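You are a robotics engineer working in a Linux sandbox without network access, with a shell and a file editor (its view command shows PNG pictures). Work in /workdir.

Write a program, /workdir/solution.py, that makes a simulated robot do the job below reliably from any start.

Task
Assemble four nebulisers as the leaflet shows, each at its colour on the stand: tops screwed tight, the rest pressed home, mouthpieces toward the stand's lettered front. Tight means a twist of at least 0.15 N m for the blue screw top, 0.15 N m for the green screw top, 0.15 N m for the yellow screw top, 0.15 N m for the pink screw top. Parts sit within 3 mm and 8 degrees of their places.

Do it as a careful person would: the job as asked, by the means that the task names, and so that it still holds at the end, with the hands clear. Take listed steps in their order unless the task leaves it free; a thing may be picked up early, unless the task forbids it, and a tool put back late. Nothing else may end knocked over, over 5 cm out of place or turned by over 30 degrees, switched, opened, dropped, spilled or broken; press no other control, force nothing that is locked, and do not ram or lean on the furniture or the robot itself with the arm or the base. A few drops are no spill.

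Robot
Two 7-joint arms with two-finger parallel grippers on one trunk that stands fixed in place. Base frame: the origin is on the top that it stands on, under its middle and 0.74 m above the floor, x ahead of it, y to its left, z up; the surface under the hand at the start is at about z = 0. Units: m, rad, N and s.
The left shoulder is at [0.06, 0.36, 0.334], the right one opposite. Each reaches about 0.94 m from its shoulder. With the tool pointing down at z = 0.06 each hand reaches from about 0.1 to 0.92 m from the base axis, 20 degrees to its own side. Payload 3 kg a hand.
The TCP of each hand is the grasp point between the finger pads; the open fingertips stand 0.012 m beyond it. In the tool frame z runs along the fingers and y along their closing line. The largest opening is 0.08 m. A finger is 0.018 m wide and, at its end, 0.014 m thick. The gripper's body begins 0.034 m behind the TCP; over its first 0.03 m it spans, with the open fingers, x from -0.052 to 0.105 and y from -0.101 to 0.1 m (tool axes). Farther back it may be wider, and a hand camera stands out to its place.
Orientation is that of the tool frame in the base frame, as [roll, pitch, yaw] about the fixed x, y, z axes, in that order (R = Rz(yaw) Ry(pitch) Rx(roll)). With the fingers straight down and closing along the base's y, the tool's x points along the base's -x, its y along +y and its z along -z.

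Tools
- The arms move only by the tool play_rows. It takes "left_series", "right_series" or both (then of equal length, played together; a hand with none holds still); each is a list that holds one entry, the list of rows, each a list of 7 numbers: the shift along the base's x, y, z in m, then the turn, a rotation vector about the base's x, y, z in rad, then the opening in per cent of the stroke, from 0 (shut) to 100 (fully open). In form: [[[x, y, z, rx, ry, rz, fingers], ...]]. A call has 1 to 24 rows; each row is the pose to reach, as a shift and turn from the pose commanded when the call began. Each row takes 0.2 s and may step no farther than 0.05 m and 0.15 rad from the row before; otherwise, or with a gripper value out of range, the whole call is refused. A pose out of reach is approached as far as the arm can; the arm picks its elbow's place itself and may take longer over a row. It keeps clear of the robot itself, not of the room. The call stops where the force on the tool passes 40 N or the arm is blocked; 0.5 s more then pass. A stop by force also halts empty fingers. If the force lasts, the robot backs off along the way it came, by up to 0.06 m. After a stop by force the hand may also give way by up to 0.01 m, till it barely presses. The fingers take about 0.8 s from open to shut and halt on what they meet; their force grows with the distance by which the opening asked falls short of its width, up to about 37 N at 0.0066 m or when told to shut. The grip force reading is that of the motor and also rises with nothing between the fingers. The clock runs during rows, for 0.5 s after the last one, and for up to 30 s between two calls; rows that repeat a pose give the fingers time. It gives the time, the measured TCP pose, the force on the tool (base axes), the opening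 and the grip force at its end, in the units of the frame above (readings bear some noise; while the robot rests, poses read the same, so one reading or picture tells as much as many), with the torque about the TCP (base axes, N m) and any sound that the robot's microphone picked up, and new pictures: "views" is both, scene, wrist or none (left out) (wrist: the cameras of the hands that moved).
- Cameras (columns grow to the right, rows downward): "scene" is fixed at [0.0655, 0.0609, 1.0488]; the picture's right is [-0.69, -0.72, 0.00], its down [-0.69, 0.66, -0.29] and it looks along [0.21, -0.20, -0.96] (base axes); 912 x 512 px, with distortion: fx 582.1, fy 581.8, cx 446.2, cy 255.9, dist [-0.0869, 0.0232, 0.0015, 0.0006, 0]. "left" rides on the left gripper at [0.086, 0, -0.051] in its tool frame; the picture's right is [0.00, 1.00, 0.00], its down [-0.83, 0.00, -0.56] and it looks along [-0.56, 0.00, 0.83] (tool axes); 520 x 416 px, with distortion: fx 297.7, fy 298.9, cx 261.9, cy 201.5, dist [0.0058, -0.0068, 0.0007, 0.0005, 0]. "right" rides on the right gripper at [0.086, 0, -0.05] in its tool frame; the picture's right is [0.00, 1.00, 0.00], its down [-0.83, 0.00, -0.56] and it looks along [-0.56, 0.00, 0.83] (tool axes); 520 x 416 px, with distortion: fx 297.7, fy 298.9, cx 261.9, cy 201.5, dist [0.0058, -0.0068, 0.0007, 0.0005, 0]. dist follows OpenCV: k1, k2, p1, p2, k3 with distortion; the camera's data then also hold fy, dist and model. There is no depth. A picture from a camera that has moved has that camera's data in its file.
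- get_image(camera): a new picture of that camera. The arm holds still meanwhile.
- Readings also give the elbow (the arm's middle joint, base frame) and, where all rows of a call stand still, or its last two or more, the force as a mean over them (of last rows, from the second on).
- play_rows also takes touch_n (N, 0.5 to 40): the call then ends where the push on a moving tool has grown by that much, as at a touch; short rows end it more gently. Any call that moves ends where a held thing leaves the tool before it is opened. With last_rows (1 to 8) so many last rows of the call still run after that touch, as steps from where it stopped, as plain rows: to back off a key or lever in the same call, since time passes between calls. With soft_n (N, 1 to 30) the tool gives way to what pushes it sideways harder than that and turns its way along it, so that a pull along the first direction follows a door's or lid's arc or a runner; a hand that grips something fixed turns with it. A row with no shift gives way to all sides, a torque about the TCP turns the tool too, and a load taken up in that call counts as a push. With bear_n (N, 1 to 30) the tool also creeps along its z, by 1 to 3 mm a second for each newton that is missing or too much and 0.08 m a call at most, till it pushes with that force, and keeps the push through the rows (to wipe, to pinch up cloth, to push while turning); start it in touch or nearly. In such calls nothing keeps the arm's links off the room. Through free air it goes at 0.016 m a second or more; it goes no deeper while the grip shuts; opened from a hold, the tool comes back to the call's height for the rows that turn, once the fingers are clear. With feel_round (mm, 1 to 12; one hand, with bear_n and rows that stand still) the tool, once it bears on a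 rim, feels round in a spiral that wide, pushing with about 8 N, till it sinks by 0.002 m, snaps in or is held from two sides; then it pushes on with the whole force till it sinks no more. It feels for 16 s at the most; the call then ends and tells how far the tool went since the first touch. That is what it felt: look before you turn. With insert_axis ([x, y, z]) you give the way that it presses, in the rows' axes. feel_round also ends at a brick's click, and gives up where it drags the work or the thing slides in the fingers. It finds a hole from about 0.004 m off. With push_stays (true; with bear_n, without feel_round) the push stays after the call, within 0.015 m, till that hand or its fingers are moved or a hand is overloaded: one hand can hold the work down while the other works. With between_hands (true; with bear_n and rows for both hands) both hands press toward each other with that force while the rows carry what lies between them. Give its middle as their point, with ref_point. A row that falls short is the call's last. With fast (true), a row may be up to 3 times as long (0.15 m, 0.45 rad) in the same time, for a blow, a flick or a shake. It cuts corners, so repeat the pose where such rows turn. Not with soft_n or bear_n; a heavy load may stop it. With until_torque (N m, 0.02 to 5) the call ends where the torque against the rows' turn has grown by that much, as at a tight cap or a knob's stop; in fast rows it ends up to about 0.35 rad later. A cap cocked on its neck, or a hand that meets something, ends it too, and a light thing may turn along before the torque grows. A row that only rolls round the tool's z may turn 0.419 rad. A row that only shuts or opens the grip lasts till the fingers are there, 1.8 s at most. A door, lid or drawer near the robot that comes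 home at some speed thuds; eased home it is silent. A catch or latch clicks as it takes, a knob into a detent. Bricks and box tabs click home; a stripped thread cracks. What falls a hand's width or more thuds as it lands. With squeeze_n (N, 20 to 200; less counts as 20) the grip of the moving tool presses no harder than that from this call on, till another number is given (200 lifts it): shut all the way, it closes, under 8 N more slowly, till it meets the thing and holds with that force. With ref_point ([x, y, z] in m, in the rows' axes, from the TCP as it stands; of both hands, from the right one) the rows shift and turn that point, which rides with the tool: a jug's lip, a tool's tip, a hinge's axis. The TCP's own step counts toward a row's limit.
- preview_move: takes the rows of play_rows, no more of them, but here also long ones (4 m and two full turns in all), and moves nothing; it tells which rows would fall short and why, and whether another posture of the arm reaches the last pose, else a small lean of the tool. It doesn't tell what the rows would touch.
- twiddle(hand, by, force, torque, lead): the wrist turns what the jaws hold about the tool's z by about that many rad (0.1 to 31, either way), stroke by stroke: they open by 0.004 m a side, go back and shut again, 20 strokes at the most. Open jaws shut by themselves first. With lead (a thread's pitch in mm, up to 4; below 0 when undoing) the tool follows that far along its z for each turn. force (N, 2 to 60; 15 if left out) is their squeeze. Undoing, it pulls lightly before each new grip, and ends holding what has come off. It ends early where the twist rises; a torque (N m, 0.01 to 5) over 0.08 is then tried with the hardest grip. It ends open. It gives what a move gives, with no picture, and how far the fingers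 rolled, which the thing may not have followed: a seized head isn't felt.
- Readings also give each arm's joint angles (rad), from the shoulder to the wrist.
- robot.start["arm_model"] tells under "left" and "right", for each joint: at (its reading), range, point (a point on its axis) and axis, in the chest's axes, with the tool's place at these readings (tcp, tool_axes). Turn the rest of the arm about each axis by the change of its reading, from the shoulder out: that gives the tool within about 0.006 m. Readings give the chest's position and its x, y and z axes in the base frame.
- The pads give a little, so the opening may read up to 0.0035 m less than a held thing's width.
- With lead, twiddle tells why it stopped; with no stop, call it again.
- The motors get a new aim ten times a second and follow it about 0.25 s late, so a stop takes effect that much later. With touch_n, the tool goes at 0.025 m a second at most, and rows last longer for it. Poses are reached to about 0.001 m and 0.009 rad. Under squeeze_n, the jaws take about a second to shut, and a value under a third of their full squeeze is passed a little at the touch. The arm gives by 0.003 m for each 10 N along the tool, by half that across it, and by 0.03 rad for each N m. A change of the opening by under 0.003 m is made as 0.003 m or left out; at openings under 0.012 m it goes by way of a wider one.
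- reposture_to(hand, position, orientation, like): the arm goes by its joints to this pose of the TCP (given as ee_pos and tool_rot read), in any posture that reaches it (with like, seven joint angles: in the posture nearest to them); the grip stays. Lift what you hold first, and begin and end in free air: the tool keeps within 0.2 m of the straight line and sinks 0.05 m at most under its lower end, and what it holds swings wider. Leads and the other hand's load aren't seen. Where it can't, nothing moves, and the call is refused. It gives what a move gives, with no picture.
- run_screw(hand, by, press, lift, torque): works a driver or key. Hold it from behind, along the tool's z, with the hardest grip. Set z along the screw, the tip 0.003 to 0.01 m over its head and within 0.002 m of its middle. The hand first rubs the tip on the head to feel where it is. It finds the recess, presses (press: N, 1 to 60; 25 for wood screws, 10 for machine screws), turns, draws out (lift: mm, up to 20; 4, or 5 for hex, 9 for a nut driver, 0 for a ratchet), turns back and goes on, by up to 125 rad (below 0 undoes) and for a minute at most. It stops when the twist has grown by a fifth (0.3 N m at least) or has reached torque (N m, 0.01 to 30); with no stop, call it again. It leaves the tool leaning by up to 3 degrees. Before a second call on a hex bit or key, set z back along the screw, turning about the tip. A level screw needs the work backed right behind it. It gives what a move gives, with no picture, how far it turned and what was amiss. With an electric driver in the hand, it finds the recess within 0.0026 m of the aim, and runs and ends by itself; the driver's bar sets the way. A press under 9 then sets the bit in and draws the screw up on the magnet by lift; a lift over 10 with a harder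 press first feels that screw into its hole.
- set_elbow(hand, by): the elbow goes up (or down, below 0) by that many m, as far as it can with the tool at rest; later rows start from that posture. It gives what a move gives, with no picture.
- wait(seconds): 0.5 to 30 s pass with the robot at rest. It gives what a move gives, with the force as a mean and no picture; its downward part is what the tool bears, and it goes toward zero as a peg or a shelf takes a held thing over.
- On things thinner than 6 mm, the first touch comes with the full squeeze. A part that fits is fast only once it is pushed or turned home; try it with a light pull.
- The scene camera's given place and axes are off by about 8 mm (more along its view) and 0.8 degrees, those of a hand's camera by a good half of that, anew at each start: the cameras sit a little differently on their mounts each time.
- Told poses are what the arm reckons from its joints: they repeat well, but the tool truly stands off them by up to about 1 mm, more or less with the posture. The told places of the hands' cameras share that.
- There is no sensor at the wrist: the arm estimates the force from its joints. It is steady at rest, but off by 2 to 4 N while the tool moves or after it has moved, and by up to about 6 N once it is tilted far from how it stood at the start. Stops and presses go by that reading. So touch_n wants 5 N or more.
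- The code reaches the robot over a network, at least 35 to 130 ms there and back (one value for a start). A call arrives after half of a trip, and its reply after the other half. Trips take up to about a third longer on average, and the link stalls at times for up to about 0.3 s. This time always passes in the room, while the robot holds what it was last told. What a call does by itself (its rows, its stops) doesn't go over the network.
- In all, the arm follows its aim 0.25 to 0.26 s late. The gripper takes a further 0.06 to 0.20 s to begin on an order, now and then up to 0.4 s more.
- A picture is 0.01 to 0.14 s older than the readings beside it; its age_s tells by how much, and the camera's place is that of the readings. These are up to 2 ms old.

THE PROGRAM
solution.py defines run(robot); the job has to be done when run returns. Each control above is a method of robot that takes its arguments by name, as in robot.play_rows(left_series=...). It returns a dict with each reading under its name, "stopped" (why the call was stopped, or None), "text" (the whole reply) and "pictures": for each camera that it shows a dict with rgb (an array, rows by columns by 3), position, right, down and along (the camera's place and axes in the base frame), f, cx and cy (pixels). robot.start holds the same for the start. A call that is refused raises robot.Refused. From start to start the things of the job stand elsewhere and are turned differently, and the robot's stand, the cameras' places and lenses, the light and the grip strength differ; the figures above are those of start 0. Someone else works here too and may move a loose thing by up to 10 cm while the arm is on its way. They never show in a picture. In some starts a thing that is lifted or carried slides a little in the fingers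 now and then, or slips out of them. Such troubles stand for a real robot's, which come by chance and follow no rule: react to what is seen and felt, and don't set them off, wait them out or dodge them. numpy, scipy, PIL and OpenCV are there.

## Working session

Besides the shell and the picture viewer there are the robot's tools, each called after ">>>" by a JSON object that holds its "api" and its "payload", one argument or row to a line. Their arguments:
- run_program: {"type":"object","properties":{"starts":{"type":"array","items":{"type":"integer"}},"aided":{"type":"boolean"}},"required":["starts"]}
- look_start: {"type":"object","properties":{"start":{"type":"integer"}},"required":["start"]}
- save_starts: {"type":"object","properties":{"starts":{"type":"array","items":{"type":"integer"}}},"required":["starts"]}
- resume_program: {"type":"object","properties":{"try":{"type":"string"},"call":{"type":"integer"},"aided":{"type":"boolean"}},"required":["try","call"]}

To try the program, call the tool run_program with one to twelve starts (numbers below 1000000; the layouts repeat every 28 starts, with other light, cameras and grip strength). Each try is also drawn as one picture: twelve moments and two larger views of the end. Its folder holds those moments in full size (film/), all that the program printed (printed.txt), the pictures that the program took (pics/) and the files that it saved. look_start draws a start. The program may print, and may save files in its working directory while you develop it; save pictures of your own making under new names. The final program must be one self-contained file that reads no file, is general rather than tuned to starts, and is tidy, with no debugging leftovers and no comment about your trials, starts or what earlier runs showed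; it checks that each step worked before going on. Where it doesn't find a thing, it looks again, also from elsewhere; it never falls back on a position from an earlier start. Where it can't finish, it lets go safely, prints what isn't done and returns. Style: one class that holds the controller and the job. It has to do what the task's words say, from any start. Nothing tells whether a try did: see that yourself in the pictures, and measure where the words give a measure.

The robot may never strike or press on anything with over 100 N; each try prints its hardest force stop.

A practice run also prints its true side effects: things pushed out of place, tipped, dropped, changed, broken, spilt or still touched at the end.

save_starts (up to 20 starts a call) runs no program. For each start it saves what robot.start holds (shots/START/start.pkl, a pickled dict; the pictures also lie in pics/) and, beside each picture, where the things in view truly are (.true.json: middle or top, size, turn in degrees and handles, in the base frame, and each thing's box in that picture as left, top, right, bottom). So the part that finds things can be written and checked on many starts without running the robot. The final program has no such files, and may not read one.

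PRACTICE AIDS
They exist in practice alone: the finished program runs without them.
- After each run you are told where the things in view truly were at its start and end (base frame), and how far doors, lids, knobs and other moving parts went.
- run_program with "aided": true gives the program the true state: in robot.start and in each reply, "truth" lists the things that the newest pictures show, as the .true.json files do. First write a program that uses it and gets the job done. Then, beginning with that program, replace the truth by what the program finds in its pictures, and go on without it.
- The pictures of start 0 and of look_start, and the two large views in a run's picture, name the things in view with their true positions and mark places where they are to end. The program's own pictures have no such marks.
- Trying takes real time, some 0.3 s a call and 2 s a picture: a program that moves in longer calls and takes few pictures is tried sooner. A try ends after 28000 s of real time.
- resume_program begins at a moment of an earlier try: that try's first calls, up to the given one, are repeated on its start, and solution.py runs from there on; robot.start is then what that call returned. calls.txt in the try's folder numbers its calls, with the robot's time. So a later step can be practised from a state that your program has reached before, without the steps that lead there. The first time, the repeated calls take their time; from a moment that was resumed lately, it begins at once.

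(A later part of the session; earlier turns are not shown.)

```bash
cd /workdir && cat src/40_find.py src/50_survey.py
```

```text
    # ---- Finding things ----

    def plan(self, views, images, height):
        """Images of the views laid on a level plane; nan where a view doesn't show a cell."""
        points = (GRID + height * UP).reshape(-1, 3)
        layers = np.full((len(views), len(points)), np.nan, np.float32)
        for layer, view, image in zip(layers, views, images):
            near = np.flatnonzero(length(points - view.at) < 0.6)
            pixels = self.project(view, points[near])
            shown = self.in_sight(view, points[near], pixels)
            column, row = np.round(pixels[shown]).astype(int).T
            layer[near[shown]] = image[row, column]
        return layers.reshape((len(views),) + GRID.shape[:2])

    def consensus(self, views, images, height):
        """The mean of the images on a level plane, played down where few views show a cell."""
        layers = self.plan(views, images, height)
        return np.nansum(layers, 0) / (np.isfinite(layers).sum(0) + 0.5)

    def hidden(self, view, things):
        """An image that is nan where the things show, and zero elsewhere."""
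        image = np.zeros(view.signals["white"].shape, np.uint8)
        for thing in things:
            for _, _, hull in self.hulls(view, thing):
                cv2.fillConvexPoly(image, np.round(hull).astype(np.int32), 1)
        return np.where(cv2.dilate(image, np.ones((7, 7))), np.nan, 0)

    @staticmethod
    def peaks(score, least, most, apart):
        """The places of the highest peaks on the grid."""
        cells = np.argwhere((score == ndimage.maximum_filter(score, 3)) & (score > least))
        spots = []
        for i, j in sorted(cells, key=lambda cell: -score[tuple(cell)]):
            if len(spots) < most and all(length(GRID[i, j] - spot) > apart for spot in spots):
                spots.append(GRID[i, j])
        return spots

    def labels(self, view):
        """Colours and places of the patches in a view that have about a label's size."""
        at, axes = self.eye(view)
        found = []
        for colour, mask in view.masks.items():
            _, _, stats, middles = cv2.connectedComponentsWithStats(mask.astype(np.uint8))
            for area, pixel in zip(stats[1:, 4], middles[1:]):
                ray = axes @ np.append((pixel - view.middle) / view.focus, 1)
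                depth = (SLAB_TOP - at[2]) / ray[2]
                if depth > 0 and 0.00015 < area * depth ** 2 / view.focus.prod() / -ray[2] < 0.0008:
                    found.append((colour, at + depth * ray))
        return found

    def find_stand(self, views):
        """The stand as pairs of its labels suggest it and all its edges confirm it, or None."""
        guesses = []
        for view in views:
            for (one, here), (other, there) in combinations(self.labels(view), 2):
                apart = (PEGS[other] - PEGS[one])[0]
                if one != other and abs(length(there - here) - abs(apart)) < 0.012:
                    along = (there - here) / apart
                    R = turn("z", np.arctan2(along[1], along[0]))
                    p = (here + there - R @ (label(one) + label(other)).mean(0)) / 2
                    guess = Record(kind="stand", colour=None, p=p, R=R)
                    guesses.append(self.fit([view], guess, [0.01, 0.01, 0.01, 0, 0, 0.1], 0.006))
        best = max(guesses, key=lambda guess: guess.score ** 3 * guess.seen, default=None)
        return moved(best, np.append(best.p[:2], SLAB_TOP), best.R) if best and best.score > 0.55 else None

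    def find_leaflet(self, views):
        """Find the leaflet's lower edge by its cream paper."""
        cream = [(view.tint * np.exp(-0.66j)).real > 0.035 for view in views]
        layers = self.plan(views, cream, 0)
        paper = np.nansum(layers, 0) > 0.75 * np.isfinite(layers).sum(0)
        paper = ndimage.binary_opening(ndimage.binary_closing(paper, iterations=2), np.ones((3, 15)))
        regions, count = ndimage.label(paper)
        edges = []
        for region in range(1, count + 1):
            cells = regions == region
            front = GRID[cells.argmax(0), np.arange(cells.shape[1])][cells.any(0)]
            if len(front) * CELL > 0.25:
                edges.append(front)
        for front in sorted(edges, key=len)[-1:]:
            slope, x = theilslopes(front[:, 0], front[:, 1])[:2]
            y = front[abs(front[:, 0] - x - slope * front[:, 1]) < 0.01, 1]
            if len(y) * CELL > 0.25 and abs(slope) < 0.3:
                self.leaflet = self.easel(*[np.array([x + slope * end - 0.003, end, 0])
                                            for end in (y.min() - 0.02, y.max() + 0.02)])

    def open_cells(self):
        """The cells of the grid that neither the robot nor the leaflet takes up."""
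        free = length(GRID) > 0.07
        for shoulder in SHOULDER.values():
            free &= length(GRID[..., :2] - shoulder[:2]) > 0.09
        low, high = self.leaflet[:, :2].min(0), self.leaflet[:, :2].max(0)
        return free & ~((GRID[..., :2] > low + 0.01) & (GRID[..., :2] < high)).all(-1)

    def find_clutter(self, views):
        """Find the trays' rims, coloured things that are no parts, and level places."""
        free = self.open_cells()
        known = [self.hidden(view, self.things()) for view in views]
        slopes = [abs(self.slope(view)) / (view.signals["white"] + 40) for view in views]
        rough = self.consensus(views, [np.minimum(1, slope / 0.5) + gone for slope, gone in zip(slopes, known)], 0.01)
        rims = np.zeros(rough.shape, np.uint8)
        lines = cv2.HoughLinesP(((rough > 0.5) & free).astype(np.uint8), 1, np.pi / 360, 30, None, 40, 6)
        for line in [] if lines is None else lines[:, 0].tolist():
            cv2.line(rims, line[:2], line[2:], 1)
        found = [balls(GRID[rims > 0] + 0.011 * UP, 0.001)[::2]]
        tinted = [(abs(view.tint) > 0.22) + gone for view, gone in zip(views, known)]
        heap = free
        for height in (0.01, 0.03, 0.05):
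            heap = ndimage.binary_opening(heap & (self.consensus(views, tinted, height) > 0.6), np.ones((7, 7)))
            found.append(balls(GRID[::4, ::4][heap[::4, ::4]] + height * UP, 0.012))
        self.clutter = np.vstack(found)
        plain = [(slope < 0.2) & (abs(view.tint) < 0.09) for view, slope in zip(views, slopes)]
        plain = ndimage.binary_closing(self.consensus(views, plain, 0.002) > 0.62) & (rims == 0) & free
        self.level = ndimage.distance_transform_edt(plain) * CELL > 0.028

    @staticmethod
    def slope(view):
        return cv2.Sobel(view.signals["white"], -1, 1, 0) + 1j * cv2.Sobel(view.signals["white"], -1, 0, 1)

    def rings(self, view, radius, height):
        """How much each pixel of a view from above looks like the middle of a colourless ring."""
        slope = self.slope(view)
        grain = slope ** 2 / (abs(slope) ** 2 + 400) * (abs(view.tint) < 0.15)
        radius *= view.focus[0] / (view.at[2] - height)
        steps = np.arange(-int(radius) - 2, int(radius) + 3)
        spokes = steps + 1j * steps[:, None]
        ring = np.exp(-(abs(spokes) - radius) ** 2)
        ring = ring / ring.sum() * np.exp(2j * np.angle(spokes))
        return cv2.dilate(cv2.filter2D(grain.real, -1, ring.real) + cv2.filter2D(grain.imag, -1, ring.imag), None)

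    def candidates(self, views, colour, fallen):
        """The places where parts of a colour may stand, or lie if fallen."""
        known = [self.hidden(view, self.things()) for view in views]
        free = self.open_cells()
        if colour != "white":
            images = [ndimage.binary_fill_holes(view.masks[colour]) + gone for view, gone in zip(views, known)]
            score = ndimage.gaussian_filter(self.consensus(views, images, 0.016), 2)
            return self.peaks(score * free, 0.4, 8, 0.025)
        if fallen:
            images = [np.minimum(0.25, cv2.morphologyEx(np.log(view.signals["white"] + 20), cv2.MORPH_TOPHAT,
                                                        np.ones((21, 21)))) * (abs(view.tint) < 0.15) + gone
                      for view, gone in zip(views, known)]
            score = ndimage.grey_opening(self.consensus(views, images, 0.009), 3)
            return self.peaks(ndimage.gaussian_filter(score, 1.5) * free, 0.03, 16, 0.025)
        score = sum(self.consensus(views, [self.rings(view, radius, height) + gone
                                           for view, gone in zip(views, known)], height)
                    for radius, height in ((0.0063, 0.038), (0.0107, 0.004)))
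        return self.peaks(score * free, 0.5, 10, 0.015)

    def ground(self, spot):
        """The spot on the stand's slab, or else between the table's top and a tray's floor."""
        x, y, _ = (spot - self.stand.p) @ self.stand.R
        return np.append(spot[:2], SLAB_TOP if abs(x) < 0.155 and abs(y) < 0.04 else 0.75 * TRAY_FLOOR)

    def guesses(self, views, kind, colour, spot, fallen):
        """The best fit of a part at a spot, upright or in its other ways of resting."""
        spot = self.ground(spot)
        views = [view for view in views if self.in_sight(view, spot[None], self.project(view, spot[None]), 8)[0]]
        views = sorted(views, key=lambda view: length(view.at - spot))[:5]
        if len(views) < 2:
            return []
        fits = []
        for tilt, roll in np.radians(RESTS[kind]) if fallen else [(0, 0)]:
            turning = kind == "mouthpiece" or np.sin(tilt) > 0.1
            for yaw in YAWS[::2] if turning else YAWS[::6]:
                start = spot + (not turning) * turn("z", yaw) @ [0.005, 0, 0]
                guess = resting(kind, colour, start, turn("z", yaw) @ turn("y", tilt) @ turn("z", roll))
                fits.append(self.fit(views[:3], guess, [0.01, 0.01, 0.001, 0, 0, 0.5 * turning], 0.008, rounds=4))
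        play = [0.005, 0.005, 0.003, 0.2 * fallen, 0.2 * fallen, 0.2 * (fallen or kind == "mouthpiece")]
        for keep, reach, others in ((3, 0.006, ()), (1, 0.003, self.things())):
            fits = [self.fit(views, guess, play, reach, others)
                    for guess in sorted(fits, key=lambda guess: -guess.score)[:keep]]
        best = fits[0]
        sunk = spot[2] - skin_of(best)[:, 2].min()
        best.p = best.p + sunk * UP
        return [best] if abs(sunk) < 0.008 else []

    def missing(self):
        """Kinds and colours of the parts that are neither seated, held nor found."""
        wanted = [(kind, "white" if kind == "cone" else colour) for kind, colour in STEPS
                  if (kind, colour) not in self.seated]
        for thing in self.things():
            if (thing.kind, thing.colour) in wanted:
                wanted.remove((thing.kind, thing.colour))
        return wanted

    def find_parts(self, views):
        """Find the loose parts anew: those that stand, then those that have fallen over."""
        self.parts = []
        for colours in (COLOURS, ["white"]):
            for fallen, least in ((False, 0.6), (True, 0.5)):
                fits = []
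                for colour in colours:
                    kinds = sorted({kind for kind, own in self.missing() if own == colour})
                    for spot in self.candidates(views, colour, fallen) if kinds else []:
                        for kind in kinds:
                            fits += self.guesses(views, kind, colour, spot, fallen)
                            fits += self.guesses(views, kind, colour, spot, False) if fallen else []
                for fit in sorted(fits, key=lambda fit: -fit.score):
                    if (fit.score > least and (fit.kind, fit.colour) in self.missing()
                            and all(length(middle_of(fit) - middle_of(part)) > 0.02 for part in self.parts)):
                        self.parts.append(fit)

    # ---- Looking round ----

    @staticmethod
    def aim(target, distance, yaw, pitch=0.0):
        """The pose in which a hand's camera faces a target; a pitch of zero looks straight down."""
        R = tool(yaw, CAMERA_LEAN - pitch)
        return target - R @ (distance * turn("y", -CAMERA_LEAN)[:, 2] + CAMERA_AT), R

    def visit(self, hand, poses):
        """A list of the view from the handiest of the poses, or an empty one."""
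        room = self.room()
        ways = [self.chain(hand, [pose], room) for pose in poses if self.hand_gap(*pose, STROKE, room) > 0.015]
        for _, q in sorted(ways, key=lambda way: way[0])[:3]:
            if q is not None and self.travel(hand, q):
                return [self.look(hand)]
        return []

    def hands(self):
        """Both hands, the one that isn't resting first."""
        return sorted(SIDE, key=lambda hand: -length(self.joints(hand) - self.rest[hand]))

    def survey(self, shift, height):
        """Views of the whole table from above."""
        views = []
        for hand in self.hands():
            if self.load(hand) is None:
                self.fingers(hand, STROKE)
                for x, y in ((0.3, 0.02), (0.42, 0.22), (0.42, 0.48), (0.22, 0.48), (0.22, 0.22)):
                    target = np.array([x + shift[0], (y + shift[1]) * SIDE[hand] - 0.05, 0])
                    views += self.visit(hand, [self.aim(target, height, yaw) for yaw in YAWS[::2]])
        return views

    def calibrate(self, hand, views):
        """Calibrate a hand's camera on the stand's labels, seen from all round."""
        views = [view for view in views if view.hand == hand]
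        heading = rotvec(self.stand.R)[2]
        for yaw in heading + YAWS[::6]:
            views += self.visit(hand, [(self.stand.p + 0.11 * UP, tool(yaw + by)) for by in (0.3, -0.3, 0)])
        for yaw in heading + YAWS[6::12]:
            views += self.visit(hand, [self.aim(self.stand.p, 0.22, yaw + by) for by in (0, -0.5, 0.5)])
        for reach in (0.014, 0.002):
            stand = self.fit(views, self.stand, [0.01, 0.01, 0.0003, 0, 0, 0.05], reach, rounds=8, lens=True)
            self.stand = moved(stand, np.append(stand.p[:2], SLAB_TOP), stand.R)
        if self.stand.score < 0.85:
            self.lens[hand] = np.zeros(10)
            for view in views:
                view.offset = np.zeros(3)
            raise RuntimeError("the stand's labels don't agree between the views")

    def take_stock(self):
        """Find the stand and the parts, looking again from elsewhere for what is missing."""
        views = []
        for shift, height in (((0, 0), 0.36), ((-0.07, 0.12), 0.32), ((0.05, -0.1), 0.3)):
            views += self.survey(shift, height)
            stand = self.find_stand(views)
            if stand is None:
                continue
            self.stand = stand
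            self.find_leaflet(views)
            for hand in self.hands():
                if not self.lens[hand].any():
                    self.calibrate(hand, views)
            self.stand = self.fit(views, self.stand, [0.01, 0.01, 0.0003, 0, 0, 0.05], 0.006)
            self.find_parts(views)
            self.find_clutter(views)
            self.stale = False
            if not self.missing():
                return
        if self.stale:
            raise RuntimeError("the stand is not to be seen")
```

```bash
cd /workdir && cat src/60_ways.py src/70_job.py
```

```text
    # ---- Choosing how to take and put a part ----

    def handiest(self, hand, options, room):
        """Of the options (a pose each, with its opening, rise and cost), the cheapest that is clear."""
        clear = []
        for option in options:
            gap = self.hand_gap(option.p, option.R, option.opening, room)
            if gap > 0.0007:
                option.cost += 4 * max(0, 1 - gap / 0.006) ** 2
                clear.append(option)
        best = None
        for option in sorted(clear, key=lambda option: option.cost)[:60]:
            if best and best.cost < option.cost + 0.8:
                break
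            poses = [(option.p + share * option.rise * UP, option.R) for share in (1, 0.5, 0)]
            if self.hand_gap(*poses[0], option.opening, room) > 0.004:
                cost, option.q = self.chain(hand, poses, room)
                option.cost += cost
                if option.cost < (best.cost if best else np.inf):
                    best = option
        return best

    @staticmethod
    def takes(part, lean, askew):
        """Groups of poses in which a hand that leans so can take a part; one grip to a group."""
        axis = part.R[:, 2]
        if tilt_of(part) < 0.3:
            height, width = GRIPS[part.kind]
            if part.kind != "mouthpiece":
                return [[Record(p=part.p + height * axis, R=part.R @ tool(yaw, lean), width=width) for yaw in YAWS]]
            # Askew, the pads keep behind the spout so that they meet the round base.
            return [[Record(p=part.p + part.R @ [0, 0.012 * abs(by), height - 0.009 * abs(by)], width=width,
                            R=part.R @ tool(yaw + by, lean))] for yaw in YAWS[6::12] for by in {askew, -askew}]
        groups = []
        heading = np.arctan2(axis[1], axis[0])
        fingertip = 0.012 * np.cos(lean) + 0.009 * abs(np.sin(lean))
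        for height, width in FALLEN_GRIPS[part.kind]:
            for yaws in [[heading], [heading + np.pi]] if axis[2] > -0.95 else [YAWS]:
                for depth in (0.009, 0.006, 0.0035):
                    p = part.p + height * axis + (fingertip - depth) * UP
                    if p[2] - fingertip > skin_of(part)[:, 2].min() + 0.0015:
                        groups.append([Record(p=p, R=tool(yaw, lean), width=width) for yaw in yaws])
        return groups

    def way(self, part, leans, goals, askew=0.0):
        """The handiest way to take a part and to put it at one of the goals, or None.

        goals gives, for the part as it is held, the poses at which it may be put.
        """
        room, others = self.room(), self.room(without=part)
        best = None
        for lean in leans:
            awkward = 8 * (abs(lean) - abs(leans[0])) * (leans[0] == 0)
            if best and best.cost < awkward + 3:
                break
            for hand in SIDE:
                for group in self.takes(part, lean, askew):
                    for take in group:
                        take.opening, take.rise, take.cost = take.width + 0.012, 0.07, awkward
                    take = self.handiest(hand, group, room)
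                    if take and (not best or take.cost + 1 < best.cost):
                        held = moved(part, (part.p - take.p) @ take.R, take.R.T @ part.R)
                        held.hand, held.width, held.lean = hand, take.width, lean
                        put = self.put(held, goals, others)
                        if put and (not best or take.cost + put.cost < best.cost):
                            best = Record(held=held, take=take, put=put, cost=take.cost + put.cost)
        return best

    @staticmethod
    def holding(held, goal):
        """The hand's pose that brings the held part to a goal."""
        R = goal.R @ held.R.T
        return goal.p - R @ held.p, R

    def put(self, held, goals, room):
        options = []
        for goal, rise, cost in goals(held):
            p, R = self.holding(held, goal)
            options.append(Record(p=p, R=R, opening=held.width + 0.008, rise=rise, cost=cost, goal=goal))
        return self.handiest(held.hand, options, room)

    def seat_goals(self, kind, colour, held):
        """The poses of a part that rests on its place, with the rise that clears all the stacks."""
        place = self.place_of(kind, colour)
        tallest = max([MOUTHS[kind]] + [skin_of(self.place_of(*step))[:, 2].max() for step in self.seated])
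        p = place.p + (THREAD if kind == "top" else 0.001) * UP
        return [(moved(place, p, place.R @ turn("z", yaw)), tallest + 0.018 - p[2], 0)
                for yaw in ([0] if kind == "mouthpiece" else YAWS)]

    def spots(self):
        """Level places within easy reach with room round them, the roomiest first."""
        room = self.room()
        room = room[room[:, 2] < 0.1]
        spots = GRID[::10, ::10][self.level[::10, ::10]]
        spots = spots[(abs(spots[:, 0] - 0.34) < 0.16) & (abs(spots[:, 1] - self.stand.p[1]) < 0.5)]
        rating = []
        for spot in spots:
            apart = length(room[:, :2] - spot[:2]) - room[:, 3]
            reach = min(length(spot[:2] - shoulder[:2]) for shoulder in SHOULDER.values())
            rating.append(min(0.11, apart[room[:, 2] > 0.02].min()) + 0.3 * min(0.06, apart.min())
                          + min(0, reach - 0.32) if apart.min() > 0.025 else -1)
        chosen = []
        for i in np.argsort(rating)[::-1]:
            if rating[i] > 0.03 and len(chosen) < 8 and all(length(spots[i] - spot) > 0.05 for spot in chosen):
                chosen.append(spots[i])
        return chosen

    @staticmethod
    def table_goals(places, tilts, held):
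        """The poses of a held part set down at the places (spot and heading), tipped to one of the tilts."""
        axis = tool(0, held.lean) @ held.R[:, 2]
        tipped = np.arctan2(axis[0], axis[2])
        goals = []
        for tilt, cost in tilts:
            for side in (1, -1):
                lean = held.lean + np.angle(np.exp(1j * (side * tilt - tipped)))
                if abs(lean) < 1.2 and (side * tipped >= 0 or abs(tipped) > 2.6):
                    goals += [(resting(held.kind, held.colour, spot, tool(heading + np.pi * (side < 0), lean) @ held.R),
                               0.06, cost + i / 40) for i, (spot, heading) in enumerate(places)]
        return goals

    def way_round(self, part):
        """A way to make a part easier to take: stand it up, lay it down or shift it."""
        tilt, room = tilt_of(part), self.room(without=part)
        places = [(spot, heading) for spot in self.spots() for heading in YAWS[::2]]
        gentle = (0, 0.25, -0.25, 0.45, -0.45, 0.6, -0.6, 0.75, 0.9, 1.05)
        steep = (0.93, 0.85, 0.75, -0.5, -0.4)
        if tilt < 0.3:
            goals = partial(self.table_goals, places, [(0, 0)])
            ways = (self.way(part, gentle, goals, askew) for askew in (0, 0.25, 0.45))
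            return next(filter(None, ways), None)
        if tilt < 2.6:
            way = self.way(part, steep, partial(self.table_goals, places, [(0, 0), (0.08, 1), (0.15, 3), (0.22, 7)]))
            if way:
                return way
        # A part is laid down only where a hand can lean far enough to stand it up.
        places = [(spot, heading) for spot, heading in places if any(
            self.handiest(hand, [Record(p=spot + 0.025 * UP, R=tool(heading, 0.85), opening=0.06, rise=0.07, cost=0)], room)
            for hand in SIDE)]
        if tilt < 2.6:
            return self.way(part, gentle, partial(self.table_goals, places, [(tilt, 0)]))
        lying = np.radians(RESTS[part.kind][0][0])
        return self.way(part, steep, partial(self.table_goals, places, [(lying + by, 9 * by) for by in (0, 0.2, 0.4)]))

    # ---- Handling ----

    def reach(self, hand, p, R=None, within=0.0007):
        if not self.move(hand, p, R, within):
            raise RuntimeError("a pose is out of reach")

    def go(self, hand, q):
        if not self.travel(hand, q):
            raise RuntimeError("there is no clear way for the arm")

    def lower(self, hand, depth, touch=9):
        """Go down until something is touched; tell whether it was."""
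        return bool(self.play(hand, -depth * UP, stride=0.005, still=0, touch_n=touch))

    def rise(self, hand, height):
        p, R = self.pose(hand)
        self.move(hand, p + height * UP, R, within=0.01)

    def refit(self, views, part, reach):
        """A loose part as close views show it."""
        fallen = tilt_of(part) > 0.05
        play = [0.01, 0.01, 0.001, 0.05 * fallen, 0.05 * fallen, 0.2 * (fallen or part.kind == "mouthpiece")]
        return self.fit(views, part, play, reach, [thing for thing in self.things() if thing is not part])

    def in_hand(self, view):
        """The held part as a view shows it, in the tool frame."""
        twist = 0.03 * (self.held.kind == "mouthpiece" or abs(self.held.lean) > 0.1)
        seen = self.fit([view], self.carried(), [0.004, 0.0005, 0.004, 0.01, 0.15, twist], 0.005, axes=view.R, rounds=9)
        return moved(seen, (seen.p - view.p) @ view.R, view.R.T @ seen.R)

    def check_grip(self, view):
        """Make sure that the part is still held, and follow it if it has slid."""
        held, before = self.held, self.held.seen_as
        if abs(self.width(held.hand) - held.width) > 0.005 + 0.1 * held.width:
            raise RuntimeError("the fingers don't hold the part as they should")
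        now = self.in_hand(view)
        turned = now.R @ before.R.T
        slid = now.p + turned @ (held.p - before.p)
        if now.score > 0.6 * before.score and (length(slid - held.p) > 0.001 or length(rotvec(turned)) > 0.04):
            held.p, held.R, held.seen_as = slid, turned @ held.R, now

    def pick_up(self, part, way):
        """Look closely at a part and take it; return False if it has to be planned anew."""
        held, hand = way.held, way.held.hand
        self.fingers(hand, way.take.opening)
        self.go(hand, way.take.q)
        views, seen = [], part
        for reach in (0.01, 0.003):
            views.append(self.look(hand))
            if self.refit(views[-1:], part, reach).score < 0.4:
                raise RuntimeError("a part is not where it was")
            seen = self.refit(views, part, reach)
            jump = length(middle_of(seen) - middle_of(part))
            part.p, part.R = seen.p, seen.R
            if jump > 0.004:
                return False
            p, R = self.holding(held, part)
            above = max(0.01, skin_of(part)[:, 2].max() + 0.022 - p[2])
            self.reach(hand, p + above * UP, R, 0.002 if len(views) == 1 else 0.0005)
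        if self.lower(hand, above, 14):
            self.rise(hand, 0.04)
            raise RuntimeError("the fingers met something on the way down")
        self.fingers(hand, 0)
        if abs(self.width(hand) - held.width) > 0.004:
            self.fingers(hand, way.take.opening)
            raise RuntimeError("the fingers missed the part")
        p, R = self.pose(hand)
        held.p, held.R = (part.p - p) @ R, R.T @ part.R
        held.p[1] -= (held.p + held.R[:, 2] * (-held.p @ held.R[:, 2]))[1]
        self.parts = [other for other in self.parts if other is not part]
        self.held = held
        held.seen_as = self.in_hand(self.look(hand))
        self.rise(hand, way.take.rise)
        return True

    def let_go(self, rise):
        """Open a little so that the part settles, then more, and leave upward."""
        held, self.held = self.held, None
        self.opening[held.hand] = self.width(held.hand) + 0.004
        self.play(held.hand, still=4)
        self.fingers(held.hand, held.width + 0.009)
        self.rise(held.hand, rise)

    def set_down(self, put):
        """Put the held part on the table and note where it stands."""
        hand = self.held.hand
        self.go(hand, put.q)
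        self.check_grip(self.look(hand))
        p, R = put.p, put.R
        self.reach(hand, p + 0.02 * UP, R, 0.002)
        drop = skin_of(self.carried())[:, 2].min() + 0.0015
        self.lower(hand, min(drop, self.hand_gap(*self.pose(hand), self.width(hand), self.clutter) + 0.02), 7)
        part = self.carried()
        self.let_go(0.06)
        R = part.R
        if tilt_of(part) < 0.4:
            R = spin(np.cross(R[:, 2], UP) / np.sinc(tilt_of(part) / np.pi)) @ R
        guess = resting(part.kind, part.colour, np.append(part.p[:2], max(0, skin_of(part)[:, 2].min())), R)
        guess.p[:2] = part.p[:2]
        seen = self.refit([self.look(hand)], guess, 0.01)
        self.parts.append(seen)
        if seen.score < 0.4:
            raise RuntimeError("a part did not stay as it was set down")

    # ---- Assembling ----

    def sight_stand(self, views, reach):
        """Follow the stand in close views; tell whether it is where it was."""
        others = [thing for thing in self.things() if thing is not self.stand]
        stand = self.fit(views, self.stand, [0.005, 0.005, 0.0005, 0, 0, 0.03], reach, others)
        if stand.score < 0.4:
            return False
        self.stand = stand
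        return True

    def sight_place(self, views, kind, colour):
        """A part's place as the nebuliser under it shows it."""
        stack = moved(self.stand, self.stand.p, self.stand.R)
        stack.colour = colour
        others = [thing for thing in self.things() if thing is not self.stand]
        return self.place_of(kind, colour, self.fit(views, stack, [0.001, 0.001, 0.0003, 0, 0, 0], 0.002, others))

    def line_up(self, kind, colour, views):
        """Bring the held part over its place, just above the tip that it goes over."""
        place = self.sight_place(views, kind, colour)
        R = self.carried().R
        if kind != "mouthpiece":
            place.R = spin(np.cross(R[:, 2], UP) / np.sinc(np.arccos(min(1, R[2, 2])) / np.pi)) @ R
        place.p[2] = MOUTHS[kind] + 0.005
        self.reach(self.held.hand, *self.holding(self.held, place), 0.0004 if len(views) > 1 else 0.002)

    def proud(self, kind):
        """How far the held part is above its seat."""
        return self.carried().p[2] - SEATS[kind]

    def insert(self, kind, colour):
        """Lower the held part onto its place; tell whether it went on."""
        hand = self.held.hand
        slack = 0.0035 + THREAD * (kind == "top")
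        self.lower(hand, self.proud(kind) + 0.002)
        if self.proud(kind) > slack:
            self.play(hand, still=5, bear_n=10, feel_round=3, insert_axis=[0, 0, -1])
        return self.proud(kind) < slack

    def press(self, hand):
        """Press the held part down; tell whether it snapped home."""
        self.sounds = ""
        self.play(hand, still=12, bear_n=29, soft_n=4, insert_axis=[0, 0, -1])
        return "snap" in self.sounds

    def set_on(self, kind, colour, put):
        """Carry the held part to its place, put it on and press it home."""
        hand = self.held.hand
        for _ in range(4):
            self.go(hand, put.q)
            views = [self.look(hand)]
            self.check_grip(views[0])
            before = self.place_of(kind, colour).p
            if not self.sight_stand(views, 0.008):
                self.take_stock()
            elif length(self.place_of(kind, colour).p - before) < 0.006:
                self.line_up(kind, colour, views)
                views.append(self.look(hand))
                self.check_grip(views[1])
                if self.sight_stand(views, 0.003):
                    self.line_up(kind, colour, views)
                    if self.insert(kind, colour):
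                        break
                self.rise(hand, put.p[2] + put.rise - self.pose(hand)[0][2])
            put = self.put(self.held, partial(self.seat_goals, kind, colour), self.room())
            if put is None:
                raise RuntimeError("the place is out of reach")
        else:
            raise RuntimeError("the part would not go on")
        home = kind in ("cone", "top") or self.press(hand) or self.press(hand)
        self.let_go(0.05)
        return home

    def tighten(self, colour):
        """Screw a top down by its skirt until the twist is reached."""
        room = self.room()
        height, width = SKIRT_GRIP
        p = self.sighted("top", colour).p + height * UP
        ways = []
        for hand in SIDE:
            for yaw in YAWS:
                sweep = [(p - THREAD * UP, tool(yaw - by)) for by in (0, 0.4, 0.8, 1.2)]
                if min(self.hand_gap(*pose, width + 0.014, room) for pose in sweep) > 0.001:
                    ways.append((*self.chain(hand, [(p + 0.05 * UP, tool(yaw)), sweep[0], sweep[-1]], room), hand, yaw))
        cost, q, hand, yaw = min(ways, key=lambda way: way[0] + (way[2] != self.hands()[0]), default=[np.inf] * 4)
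        if not np.isfinite(cost):
            raise RuntimeError("a top is out of reach for screwing")
        self.fingers(hand, width + 0.012)
        self.go(hand, q)
        p = self.sighted("top", colour, hand).p + height * UP
        self.reach(hand, p + 0.02 * UP, tool(yaw))
        if self.lower(hand, 0.02, 14):
            raise RuntimeError("the fingers met something on the way down")
        for _ in range(14):
            stopped = self.call("twiddle", hand=hand, by=1.0, force=20, torque=TWIST, lead=1000 * THREAD)
            self.opening[hand] = self.width(hand)
            if stopped:
                break
            p[2] = max(self.pose(hand)[0][2], SEATS["top"] + height - 0.001)
            self.reach(hand, p, tool(yaw))
        self.rise(hand, 0.06)
        return "torque asked for" in (stopped or "")

    def sighted(self, kind, colour, hand=None):
        """A part on its nebuliser, as it was seen last or as a hand sees it now."""
        if hand:
            views = [self.look(hand)]
            if not self.sight_stand(views, 0.005):
                raise RuntimeError("the stand is not where it was")
            place = self.sight_place(views, kind, colour)
            self.last = self.fit(views, place, [0.001, 0.001, 0.004, 0.05, 0.05, 0.2 * (kind == "mouthpiece")],
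                                 0.005, [self.stand] * (kind != "cone"))
        return self.last

    def fit_part(self, kind, colour):
        """Make one attempt at a step: fetch its part and seat it, or make the part easier to take."""
        place = self.place_of(kind, colour)
        parts = [part for part in self.parts if (part.kind, part.colour) == (kind, place.colour)]
        if not parts:
            raise RuntimeError("the part is not to be seen")
        parts.sort(key=lambda part: length(part.p - place.p) + tilt_of(part))
        goals = partial(self.seat_goals, kind, colour)
        part = parts[0]
        way = tilt_of(part) < 0.3 and self.way(part, (0, 0.2, -0.2, 0.35, -0.35, 0.5, -0.5), goals)
        if not way:
            way = self.way_round(part)
            if not way:
                raise RuntimeError("the part is out of reach")
            if self.pick_up(part, way):
                self.set_down(way.put)
        elif self.pick_up(part, way):
            hand = way.held.hand
            home = self.set_on(kind, colour, way.put)
            seen = self.sighted(kind, colour, hand)
            if kind == "top":
                home = self.tighten(colour)
                seen = self.sighted(kind, colour, self.hands()[0])
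            self.judge(kind, colour, seen, home)

    def judge(self, kind, colour, seen, home):
        self.seated.append((kind, colour))

    def recover(self):
        """After a mishap: put down what is held, lift the hands and take stock anew."""
        self.stale = True
        if self.held and self.width(self.held.hand) < 0.6 * self.held.width:
            self.held = None
        hand = self.hands()[0]
        self.rise(hand, max(0, 0.16 - self.pose(hand)[0][2]))
        if self.held:
            put = self.put(self.held, partial(self.table_goals, [(s, h) for s in self.spots() for h in YAWS[::2]], [(0, 0)]), self.room())
            self.set_down(put)

    def work(self):
        for hand in SIDE:
            self.rise(hand, max(0, 0.34 - self.pose(hand)[0][2]))
        for hand in SIDE:
            self.move(hand, np.minimum(self.pose(hand)[0], [EASEL_X, 1, 1]))
        attempts = Counter()
        while len(self.seated) < len(STEPS):
            step = next(step for step in STEPS if step not in self.seated)
            attempts[step] += 1
            if attempts[step] > 8:
                break
            try:
                if self.stale:
                    self.take_stock()
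                self.fit_part(*step)
            except RuntimeError as trouble:
                print(f"{step[1]} {step[0]}: {trouble}")
                self.recover()
        for hand in self.hands():
            self.travel(hand, self.rest[hand])
        for kind, colour in STEPS:
            if (kind, colour) not in self.seated:
                print(f"not done: the {kind} of the {colour} nebuliser")


def run(robot):
    Nebulisers(robot).work()
```

```bash
cd /workdir && cat build.sh dev/wrap.py dev/off.py dev/p1.py; tail -30 runs/020_start1/trace.txt; ls runs/020_start1
```

```text
#!/bin/bash
# usage: build.sh [dev [extra.py]]
cd /workdir
cat src/*.py > solution.py
if [ "$1" = dev ]; then cat dev/wrap.py $2 >> solution.py; fi
python -m py_compile solution.py && wc -l solution.py


# ---- DEV WRAPPER ----
import pickle as _pk, time as _tm, traceback as _tb
np.set_printoptions(precision=1, suppress=True, linewidth=220)
_F = open('trace.txt', 'w')
def _L(n, *a):
    print('%4d %6.1f' % (n.robot.count, n.now['time']), *a, file=_F, flush=True)
class _Robot:
    def __init__(s, r): s.r = r; s.start = r.start; s.Refused = r.Refused; s.count = 0; s.pics = []; s.truth = {}
    def __getattr__(s, name):
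        def f(**k):
            s.count += 1
            out = getattr(s.r, name)(**k)
            if name == 'get_image':
                s.pics.append((s.count, s.n.tag, k['camera'], {**{a: b for a, b in s.n.now.items() if a not in ('pictures', 'truth', 'text')}, **out}))
                s.truth = out.get('truth', [])
            elif out.get('stopped') or out.get('heard') or name == 'twiddle' or 'bear_n' in k:
                h = k.get('hand') or [x for x in SIDE if x + '_series' in k][0] if name != 'wait' else s.n.hands()[0]
                print('%4d %6.1f' % (s.count, out['time']), '   >', name, h[0], [x for x in k if x not in ('hand', 'views', 'position', 'like', 'orientation', 'insert_axis') and 'series' not in x][:2], np.array(out[h + '_ee_pos']) * 1000, 'F', out[h + '_contact_force'], 'w', out[h + '_grip_width'], 'q7 %.2f' % out[h + '_joint angles'][6],
                      {x: str(out[x])[:110] for x in out if out[x] and not any(x.startswith(y) for y in ('left', 'right', 'chest', 'text', 'pictures', 'truth', 'time'))}, file=_F, flush=True)
            return out
        return f
def _d(x):
    if isinstance(x, Record):
        if hasattr(x, 'take'): return 'way %s lean %.2f cost %.1f+%.1f take %s put %s' % (x.held.hand, x.held.lean, x.take.cost, x.put.cost, x.take.p * 1000, x.put.p * 1000)
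        if hasattr(x, 'kind'): return '%s %s %s tilt %.1f yaw %.1f sc %.2f/%d' % (x.colour, x.kind, x.p * 1000, np.degrees(tilt_of(x)), np.degrees(np.arctan2(x.R[1, 0], x.R[0, 0])), getattr(x, 'score', 0), getattr(x, 'seen', 0))
        return '.'
    if isinstance(x, (list, tuple, partial)) : return '.'
    return str(x)
def _wrap(name):
    g = getattr(Nebulisers, name)
    def f(n, *a, **k):
        if name == 'fit_part': n.tag = '%s %s' % a; _L(n, '==', n.tag)
        if name == 'take_stock': n.tag = 'stock'
        t = _tm.process_time(); r = g(n, *a, **k); t = _tm.process_time() - t
        if name == 'take_stock':
            _L(n, 'stock cpu %.0f' % t, _d(n.stand), 'missing', n.missing(), {h: np.r_[n.lens[h][:3] * 1000, np.degrees(n.lens[h][3:6]), n.lens[h][6] * 100, n.lens[h][7:]] for h in SIDE}, ' '.join('%s%s:%.2f%s' % (p.colour[0], p.kind[:3], p.score, '(%d)' % np.degrees(tilt_of(p)) if tilt_of(p) > 0.05 else '') for p in n.parts))
        elif name == 'sight_stand': _L(n, ' ', name, r, _d(n.stand))
        elif name == 'insert': _L(n, ' ', name, r, 'proud %.1f' % (1000 * n.proud(a[0])))
        elif name == 'press': _L(n, ' ', name, r, 'proud %.1f' % (1000 * n.proud(n.held.kind)))
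        elif name == 'pick_up': _L(n, ' ', name, r, _d(n.held) if r else '', 'w %.4f' % n.width(a[1].held.hand))
        elif name != 'fit_part': _L(n, ' ', name, _d(r), 'cpu %.0f' % t if t > 3 else '')
        if name in ('refit', 'sighted'):
            for q in n.robot.truth:
                if length(middle_of(r) - q['centre']) < 0.008: _L(n, '      truth', q['name'], np.array(q['centre']) * 1000, q['foot_top_z'], q['yaw'], q['tilt'])
        return r
    setattr(Nebulisers, name, f)
for _m in ('fit_part', 'take_stock', 'way', 'refit', 'in_hand', 'pick_up', 'sight_stand', 'sight_place', 'insert', 'press', 'tighten', 'sighted'):
    if hasattr(Nebulisers, _m): _wrap(_m)
_print = print
def run(robot):
    global print
    r = _Robot(robot); n = Nebulisers(r); r.n = n; n.tag = ''
    def print(*a, **k):
        if 'file' in k: return _print(*a, **k)
        _L(n, '!!', *a); _print(int(n.now['time']), *a)
    try:
        _setup(n)
        n.work()
    except Exception:
        _L(n, _tb.format_exc()); _print(_tb.format_exc()[-600:])
    finally:
        _pk.dump((r.pics, n.lens), open('log.pkl', 'wb'))
def _setup(n): pass
"""offline harness"""
import pickle, sys, glob, time, os
sys.path.insert(0,'/workdir/dev')
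from tile import tile
def source():
    parts=sorted(glob.glob('/workdir/src/*.py'))
    s=''
    for f in parts:
        if os.path.basename(f).startswith('20_') and not os.path.exists('/workdir/src/10_init.py'):
            s+='''
class Nebulisers:
    def __init__(self, robot):
        self.robot, self.now, self.sounds, self.held = robot, robot.start, "", None
        self.limits = {h: np.array(robot.start["arm_model"][h]["range"]).T for h in SIDE}
        self.opening = {h: STROKE for h in SIDE}
        self.rest = {h: np.array([-0.9, -0.35, 0, 2.5, 0, 1.0, -0.8]) for h in SIDE}
        self.casts = {h: [np.ones(3)] for h in SIDE}
        self.lens = {h: np.zeros(10) for h in SIDE}
        self.parts=[]; self.stand=None; self.fixtures=np.zeros((0,4))
'''
        s+=open(f).read()
    return s
open('/workdir/dev/_all.py','w').write(source())
exec(compile(source(),'/workdir/dev/_all.py','exec'))
np.set_printoptions(precision=2,suppress=True,linewidth=200)
class Fake:
    def __init__(s,start=1): s.start=pickle.load(open(f'/workdir/shots/{start}/start.pkl','rb'))
    def get_image(s,camera): return s.r
def mkview(n,hand,r):
    n.robot.r=r; n.now={**n.now,**r}; v=n.look(hand); v.rgb=r['pictures'][hand]['rgb']; return v
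def draw(n,v,things,crop=None,sc=3,half=40,others=()):
    im=cv2.resize(np.ascontiguousarray(v.rgb[:,:,::-1]),None,fx=sc,fy=sc,interpolation=cv2.INTER_CUBIC)
    for t in things:
        _,sp,_,_=n.outline(v,t,n.covers(v,t,others))
        for u in (sp+.5)*sc-.5: cv2.circle(im,(int(round(u[0])),int(round(u[1]))),0 if sc<3 else 1,(0,0,255) if t.colour!='pink' else (0,255,255),-1)
    if crop is not None:
        c=n.project(v,crop)*sc
        im=cv2.getRectSubPix(im,(2*half*sc,2*half*sc),(float(round(c[0]))+.5,float(round(c[1]))+.5))
    return np.ascontiguousarray(im[::-1,::-1])
exec(open('/workdir/dev/off.py').read())
def setup(S):
    f=f'dev/state{S}.pkl'
    n=Nebulisers(Fake(S))
    log,truth=pickle.load(open(f'runs/018_start{S}/log.pkl','rb')); n.lens=pickle.load(open(f'dev/lens{S}.pkl','rb'))
    V=[mkview(n,h,r) for tag,h,r in log if tag=='survey']
    n.stand=n.find_stand(V); n.find_leaflet(V); n.find_parts(V); n.find_clutter(V)
    return n
def lean(R): return np.degrees(np.arctan2(R[2,0],-R[2,2]))
def dry(n):
    out=[]
    for kind,colour in STEPS:
      for k in range(4):
        t=time.time(); place=n.place_of(kind,colour)
        parts=sorted([p for p in n.parts if (p.kind,p.colour)==(kind,place.colour)],key=lambda part: length(part.p - place.p) + tilt_of(part)); part=parts[0]
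        way=tilt_of(part)<0.3 and n.way(part,(0,-0.2,0.2,-0.35,0.35,-0.5,0.5),partial(n.seat_goals,kind,colour))
        direct=bool(way)
        way=way or n.way_round(part)
        if not way: out.append(f'{colour[0]}{kind[:3]} FAIL at {part.p*1000}'); break
        out.append('%s%s%s %s %.0f>%.0f c%.0f+%.0f %.0fs'%(colour[0],kind[:3],'' if direct else '(VIA %.2f,%.2f t%d)'%(*way.put.goal.p[:2],np.degrees(tilt_of(way.put.goal))),way.held.hand[0],lean(way.take.R),lean(way.put.R),way.take.cost,way.put.cost,time.time()-t))
        if direct: break
        g=way.put.goal; R=g.R
        if tilt_of(g)<0.4: R=spin(np.cross(R[:, 2], UP) / np.sinc(tilt_of(g) / np.pi)) @ R; g.p[2]=0
        part.p,part.R=g.p,R
      n.parts=[p for p in n.parts if p is not part]; n.seated.append((kind,colour))
      if kind=='top':
        pass
    return out
if __name__=='__main__':
  for S in map(int,sys.argv[1:]):
    n=setup(S); print(S,n.missing(),' | '.join(dry(n)))
 302  412.5   way way left lean 0.00 cost 2.2+1.4 take [355.6 393.4  33. ] put [274.8 172.2  52.4] 
 310  431.7 !! blue cup: there is no clear way for the arm
 346  472.5 stock cpu 14 None stand [279.3  59.4  21.2] tilt 0.0 yaw -87.7 sc 0.89/700 missing [] {'left': array([ 1.1,  0.2,  6. , -0.6,  0. ,  0.1,  0.2, -0.1, -0.4, -0.2]), 'right': array([ 3.8, -4.3,  8.3,  0.5,  0.2,  0.2,  0.1, -1. , -0.5, -0.2])} pmas:0.96 pcup:0.95 ycup:0.94 ymas:0.92 bcup:0.88 ytop:0.84 btop:0.83 gcup:0.80 ptop:0.78 pval:0.78 gtop:0.75 bmou:0.74 gval:0.74 yval:0.71 bval:0.68 gmou:0.80(88) wcon:0.81 wcon:0.80 wcon:0.76 wcon:0.70
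 346  472.5 == cup blue
 346  472.5   way way left lean 0.00 cost 2.2+1.4 take [355.7 393.5  33. ] put [274.8 171.8  52.2] 
 354  492.9 !! blue cup: there is no clear way for the arm
 390  533.7 stock cpu 14 None stand [279.3  59.1  21.4] tilt 0.0 yaw -87.7 sc 0.90/707 missing [] {'left': array([ 1.1,  0.2,  6. , -0.6,  0. ,  0.1,  0.2, -0.1, -0.4, -0.2]), 'right': array([ 3.8, -4.3,  8.3,  0.5,  0.2,  0.2,  0.1, -1. , -0.5, -0.2])} pmas:0.97 ycup:0.95 pcup:0.94 ymas:0.92 bcup:0.87 ytop:0.85 gcup:0.84 btop:0.81 gtop:0.79 pval:0.78 yval:0.77 ptop:0.76 gval:0.71 bmou:0.71 bval:0.70 gmou:0.81(90) wcon:0.82 wcon:0.80 wcon:0.75 wcon:0.71
 390  533.7 == cup blue
 390  533.7   way way left lean 0.00 cost 2.2+1.4 take [355.7 393.5  33. ] put [274.8 171.6  52.4] 
 398  554.1 !! blue cup: there is no clear way for the arm
 402  558.5 !! not done: the cup of the blue nebuliser
 402  558.5 !! not done: the cup of the green nebuliser
 402  558.5 !! not done: the cup of the yellow nebuliser
 402  558.5 !! not done: the cup of the pink nebuliser
 402  558.5 !! not done: the cone of the blue nebuliser
 402  558.5 !! not done: the cone of the green nebuliser
 402  558.5 !! not done: the cone of the yellow nebuliser
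 402  558.5 !! not done: the cone of the pink nebuliser
 402  558.5 !! not done: the top of the blue nebuliser
 402  558.5 !! not done: the top of the green nebuliser
 402  558.5 !! not done: the top of the yellow nebuliser
 402  558.5 !! not done: the top of the pink nebuliser
 402  558.5 !! not done: the valve of the blue nebuliser
 402  558.5 !! not done: the valve of the green nebuliser
 402  558.5 !! not done: the valve of the yellow nebuliser
 402  558.5 !! not done: the valve of the pink nebuliser
 402  558.5 !! not done: the mouthpiece of the blue nebuliser
 402  558.5 !! not done: the mouthpiece of the green nebuliser
 402  558.5 !! not done: the mask of the yellow nebuliser
 402  558.5 !! not done: the mask of the pink nebuliser
calls.txt
film
film.png
log.pkl
pics
printed.txt
solution.py
trace.txt
```

```bash
cd /workdir && sed -n 70,92p runs/020_start1/calls.txt | cut -c1-420; echo; grep -n "" runs/020_start7/calls.txt | tail -14 | cut -c1-400; cut -c1-260 runs/020_start7/trace.txt | head -70
```

```text
70 94.5 s reposture_to
71 95.6 s wait
72 95.7 s get_image
73 98.6 s reposture_to
74 99.7 s wait
75 99.7 s get_image
76 103.9 s reposture_to
77 105.0 s wait
78 105.0 s get_image
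79 107.9 s reposture_to
80 109.0 s wait
81 109.0 s get_image
82 123.0 s play_rows
83 125.1 s reposture_to
84 128.0 s reposture_to
85 129.0 s wait
86 130.7 s reposture_to
87 132.0 s play_rows
88 133.9 s reposture_to
89 136.5 s reposture_to
90 137.6 s wait
91 137.6 s get_image
92 139.6 s reposture_to

457:457 684.9 s reposture_to
458:458 685.9 s wait
459:459 686.0 s get_image
460:460 704.6 s play_rows
461:461 707.4 s reposture_to
462:462 708.5 s wait
463:463 711.4 s reposture_to
464:464 712.9 s reposture_to
465:465 714.3 s reposture_to
466:466 715.6 s reposture_to
467:467 718.8 s reposture_to
468:468 719.9 s wait
469:469 720.6 s reposture_to
470:470 721.8 s wait
  80  109.1 stock cpu 19 None stand [277.5 -50.6  21.9] tilt 0.0 yaw -90.2 sc 0.92/571 missing [] {'left': array([-2.4, -3.1, -0.7, -0.4,  0.1,  0.1, -0.2, -1.1, -0.9, -0.1]), 'right': array([ 1. , -4. , -4.6,  0.2,  0.3, -0.2,  0.1, -0.4, -0.4, -0.1])} gcup:0
  80  109.1 == cup blue
  80  109.1   way way right lean 0.00 cost 1.1+0.6 take [340.2 312.   33. ] put [277.9  61.9  52.9] 
  88  140.3   refit blue cup [339.7 311.7   2.4] tilt 0.0 yaw -90.0 sc 0.86/120 
  88  140.3       truth blue nebuliser cup [340. 312.  25.] [0.004, 0.045] -88.0 0
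  88  140.3   refit blue cup [339.7 311.7   2.4] tilt 0.0 yaw -90.0 sc 0.86/120 
  88  140.3       truth blue nebuliser cup [340. 312.  25.] [0.004, 0.045] -88.0 0
  90  141.8   refit blue cup [339.4 311.9   1.6] tilt 0.0 yaw -90.0 sc 0.82/120 
  90  141.8       truth blue nebuliser cup [340. 312.  25.] [0.004, 0.045] -88.0 0
  90  141.8   refit blue cup [339.1 312.5   1.1] tilt 0.0 yaw -90.0 sc 0.84/240 
  90  141.8       truth blue nebuliser cup [340. 312.  25.] [0.004, 0.045] -88.0 0
  97  149.4   in_hand blue cup [-0.1  0.1 30.6] tilt 178.6 yaw 29.7 sc 0.54/111 
  98  150.9   pick_up True blue cup [-0.1  0.1 30.2] tilt 179.7 yaw 29.7 sc 0.88/249 w 0.0360
 101  154.4   in_hand blue cup [-0.2  0.1 30.3] tilt 178.6 yaw 29.7 sc 0.81/107 
 101  154.4   sight_stand True None stand [277.4 -49.1  21.2] tilt 0.0 yaw -90.1 sc 0.97/184
 101  154.4   sight_place blue cup [277.5  63.3  21.2] tilt 0.0 yaw -90.1 sc 0.00/0 
 103  155.5   in_hand blue cup [ 0.6  0.1 30. ] tilt 179.2 yaw 29.7 sc 0.77/108 
 103  155.5   sight_stand True None stand [277.3 -49.   20.7] tilt 0.0 yaw -90.1 sc 0.98/364
 103  155.5   sight_place blue cup [277.4  63.6  20.6] tilt 0.0 yaw -90.1 sc 0.00/0 
 104  157.0   insert True proud -1.4
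 105  160.2    > play_rows r ['bear_n', 'soft_n'] [276.8  64.4  49.4] F [-2.2, -2.5, 28.2] w 0.036 q7 -0.73 {'heard': 'snap'}
 105  160.2   press True proud -2.8
 110  165.4   sight_stand True None stand [277.1 -49.2  21.2] tilt 0.0 yaw -90.0 sc 0.84/206
 110  165.4   sight_place blue cup [277.2  63.4  21.2] tilt 0.0 yaw -90.0 sc 0.00/0 
 110  165.4   sighted blue cup [276.9  63.6  20.2] tilt 1.0 yaw -90.0 sc 0.95/108 
 110  165.4       truth blue nebuliser cup [277.  64.  43.] [0.022, 0.063] -88.0 0
 110  165.4 == cup green
 110  165.4   way way left lean 0.00 cost 1.2+0.6 take [ 354.5 -334.2   33. ] put [277.1 -11.7  52.2] 
 118  179.8   refit green cup [ 354.8 -336.7    2.1] tilt 0.0 yaw -90.0 sc 0.82/120 
 118  179.8       truth green nebuliser cup [ 355. -335.   25.] [0.004, 0.045] -90.0 0
 118  179.8   refit green cup [ 354.8 -336.7    2.1] tilt 0.0 yaw -90.0 sc 0.82/120 
 118  179.8       truth green nebuliser cup [ 355. -335.   25.] [0.004, 0.045] -90.0 0
 120  181.1   refit green cup [ 354.1 -338.     1.2] tilt 0.0 yaw -90.0 sc 0.73/120 
 120  181.1       truth green nebuliser cup [ 355. -335.   25.] [0.004, 0.045] -90.0 0
 120  181.1   refit green cup [ 354.6 -336.9    2. ] tilt 0.0 yaw -90.0 sc 0.79/240 
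 120  181.1       truth green nebuliser cup [ 355. -335.   25.] [0.004, 0.045] -90.0 0
 127  188.6   in_hand green cup [-0.2  0.2 31.1] tilt 177.4 yaw 149.5 sc 0.62/120 
 128  190.1   pick_up True green cup [ 0.3  0.1 30.5] tilt 179.8 yaw 149.5 sc 0.94/149 w 0.0360
 131  194.2   in_hand green cup [-0.2  0.  30.8] tilt 177.8 yaw 149.5 sc 0.82/120 
 131  194.2   sight_stand True None stand [277.3 -50.4  20.9] tilt 0.0 yaw -89.9 sc 0.80/215
 131  194.2   sight_place green cup [277.3 -13.2  20.9] tilt 0.0 yaw -89.9 sc 0.00/0 
 133  195.6   in_hand green cup [ 0.6  0.1 30.4] tilt 178.7 yaw 149.5 sc 0.71/120 
 133  195.6   sight_stand True None stand [276.5 -50.3  19.8] tilt 0.0 yaw -90.2 sc 0.75/402
 133  195.6   sight_place green cup [276.7 -13.7  19.9] tilt 0.0 yaw -90.2 sc 0.00/0 
 135  198.5    > play_rows l ['touch_n'] [276.8 -14.2  51.3] F [-0.7, 1.1, 3.2] w 0.036 q7 -0.89 {'stopped': 'stopped in row 4 (left hand): the force on the tool changed by as much as was asked; the commanded pose now li', 'stopped in row 4 (left hand)': "the 
 135  198.5   insert True proud -0.5
 136  201.7    > play_rows l ['bear_n', 'soft_n'] [276.3 -14.3  50.1] F [-1.8, 4.5, 29.3] w 0.036 q7 -0.88 {'heard': 'snap'}
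 136  201.7   press True proud -1.7
 141  206.9   sight_stand True None stand [276.5 -50.1  19.8] tilt 0.0 yaw -90.1 sc 0.68/304
 141  206.9   sight_place green cup [276.4 -13.5  19.8] tilt 0.0 yaw -90.1 sc 0.00/0 
 141  206.9   sighted green cup [276.8 -13.4  19.5] tilt 1.4 yaw -90.1 sc 0.90/108 
 141  206.9       truth green nebuliser cup [277. -12.  43.] [0.022, 0.063] -90.0 0
 141  206.9 == cup yellow
 141  206.9   way way left lean 0.00 cost 0.6+0.5 take [417.2 254.5  33. ] put [276.4 -87.6  50.8] 
 145  213.7   refit yellow cup [417.6 254.7   2.5] tilt 0.0 yaw 180.0 sc 0.88/120 
 145  213.7       truth yellow nebuliser cup [417. 255.  25.] [0.004, 0.045] -88.0 0
 145  213.7   refit yellow cup [417.6 254.7   2.5] tilt 0.0 yaw 180.0 sc 0.88/120 
 145  213.7       truth yellow nebuliser cup [417. 255.  25.] [0.004, 0.045] -88.0 0
 147  215.0   refit yellow cup [417.5 254.7   2.1] tilt 0.0 yaw 180.0 sc 0.82/120 
 147  215.0       truth yellow nebuliser cup [417. 255.  25.] [0.004, 0.045] -88.0 0
 147  215.0   refit yellow cup [417.6 255.    1.9] tilt 0.0 yaw 180.0 sc 0.86/240 
 147  215.0       truth yellow nebuliser cup [417. 255.  25.] [0.004, 0.045] -88.0 0
 150  218.5   in_hand yellow cup [-1.2 -0.2 31.6] tilt 177.7 yaw 75.0 sc 0.76/109 
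 151  220.0   pick_up True yellow cup [ 0. -0. 31.] tilt 179.9 yaw 75.0 sc 0.93/240 w 0.0351
 154  226.9   in_hand yellow cup [-1.2 -0.3 31.6] tilt 177.9 yaw 75.0 sc 0.72/109 
 154  226.9   sight_stand True None stand [277.3 -51.1  21.3] tilt 0.0 yaw -90.0 sc 0.92/386
 154  226.9   sight_place yellow cup [277.3 -88.5  21.3] tilt 0.0 yaw -90.0 sc 0.00/0 
 156  228.1   in_hand yellow cup [-1.1 -0.  31.6] tilt 177.8 yaw 75.0 sc 0.68/120 
 156  228.1   sight_stand True None stand [277.2 -51.   21.1] tilt 0.0 yaw -90.0 sc 0.86/603
 156  228.1   sight_place yellow cup [277.2 -88.5  21. ] tilt 0.0 yaw -90.0 sc 0.00/0 
```

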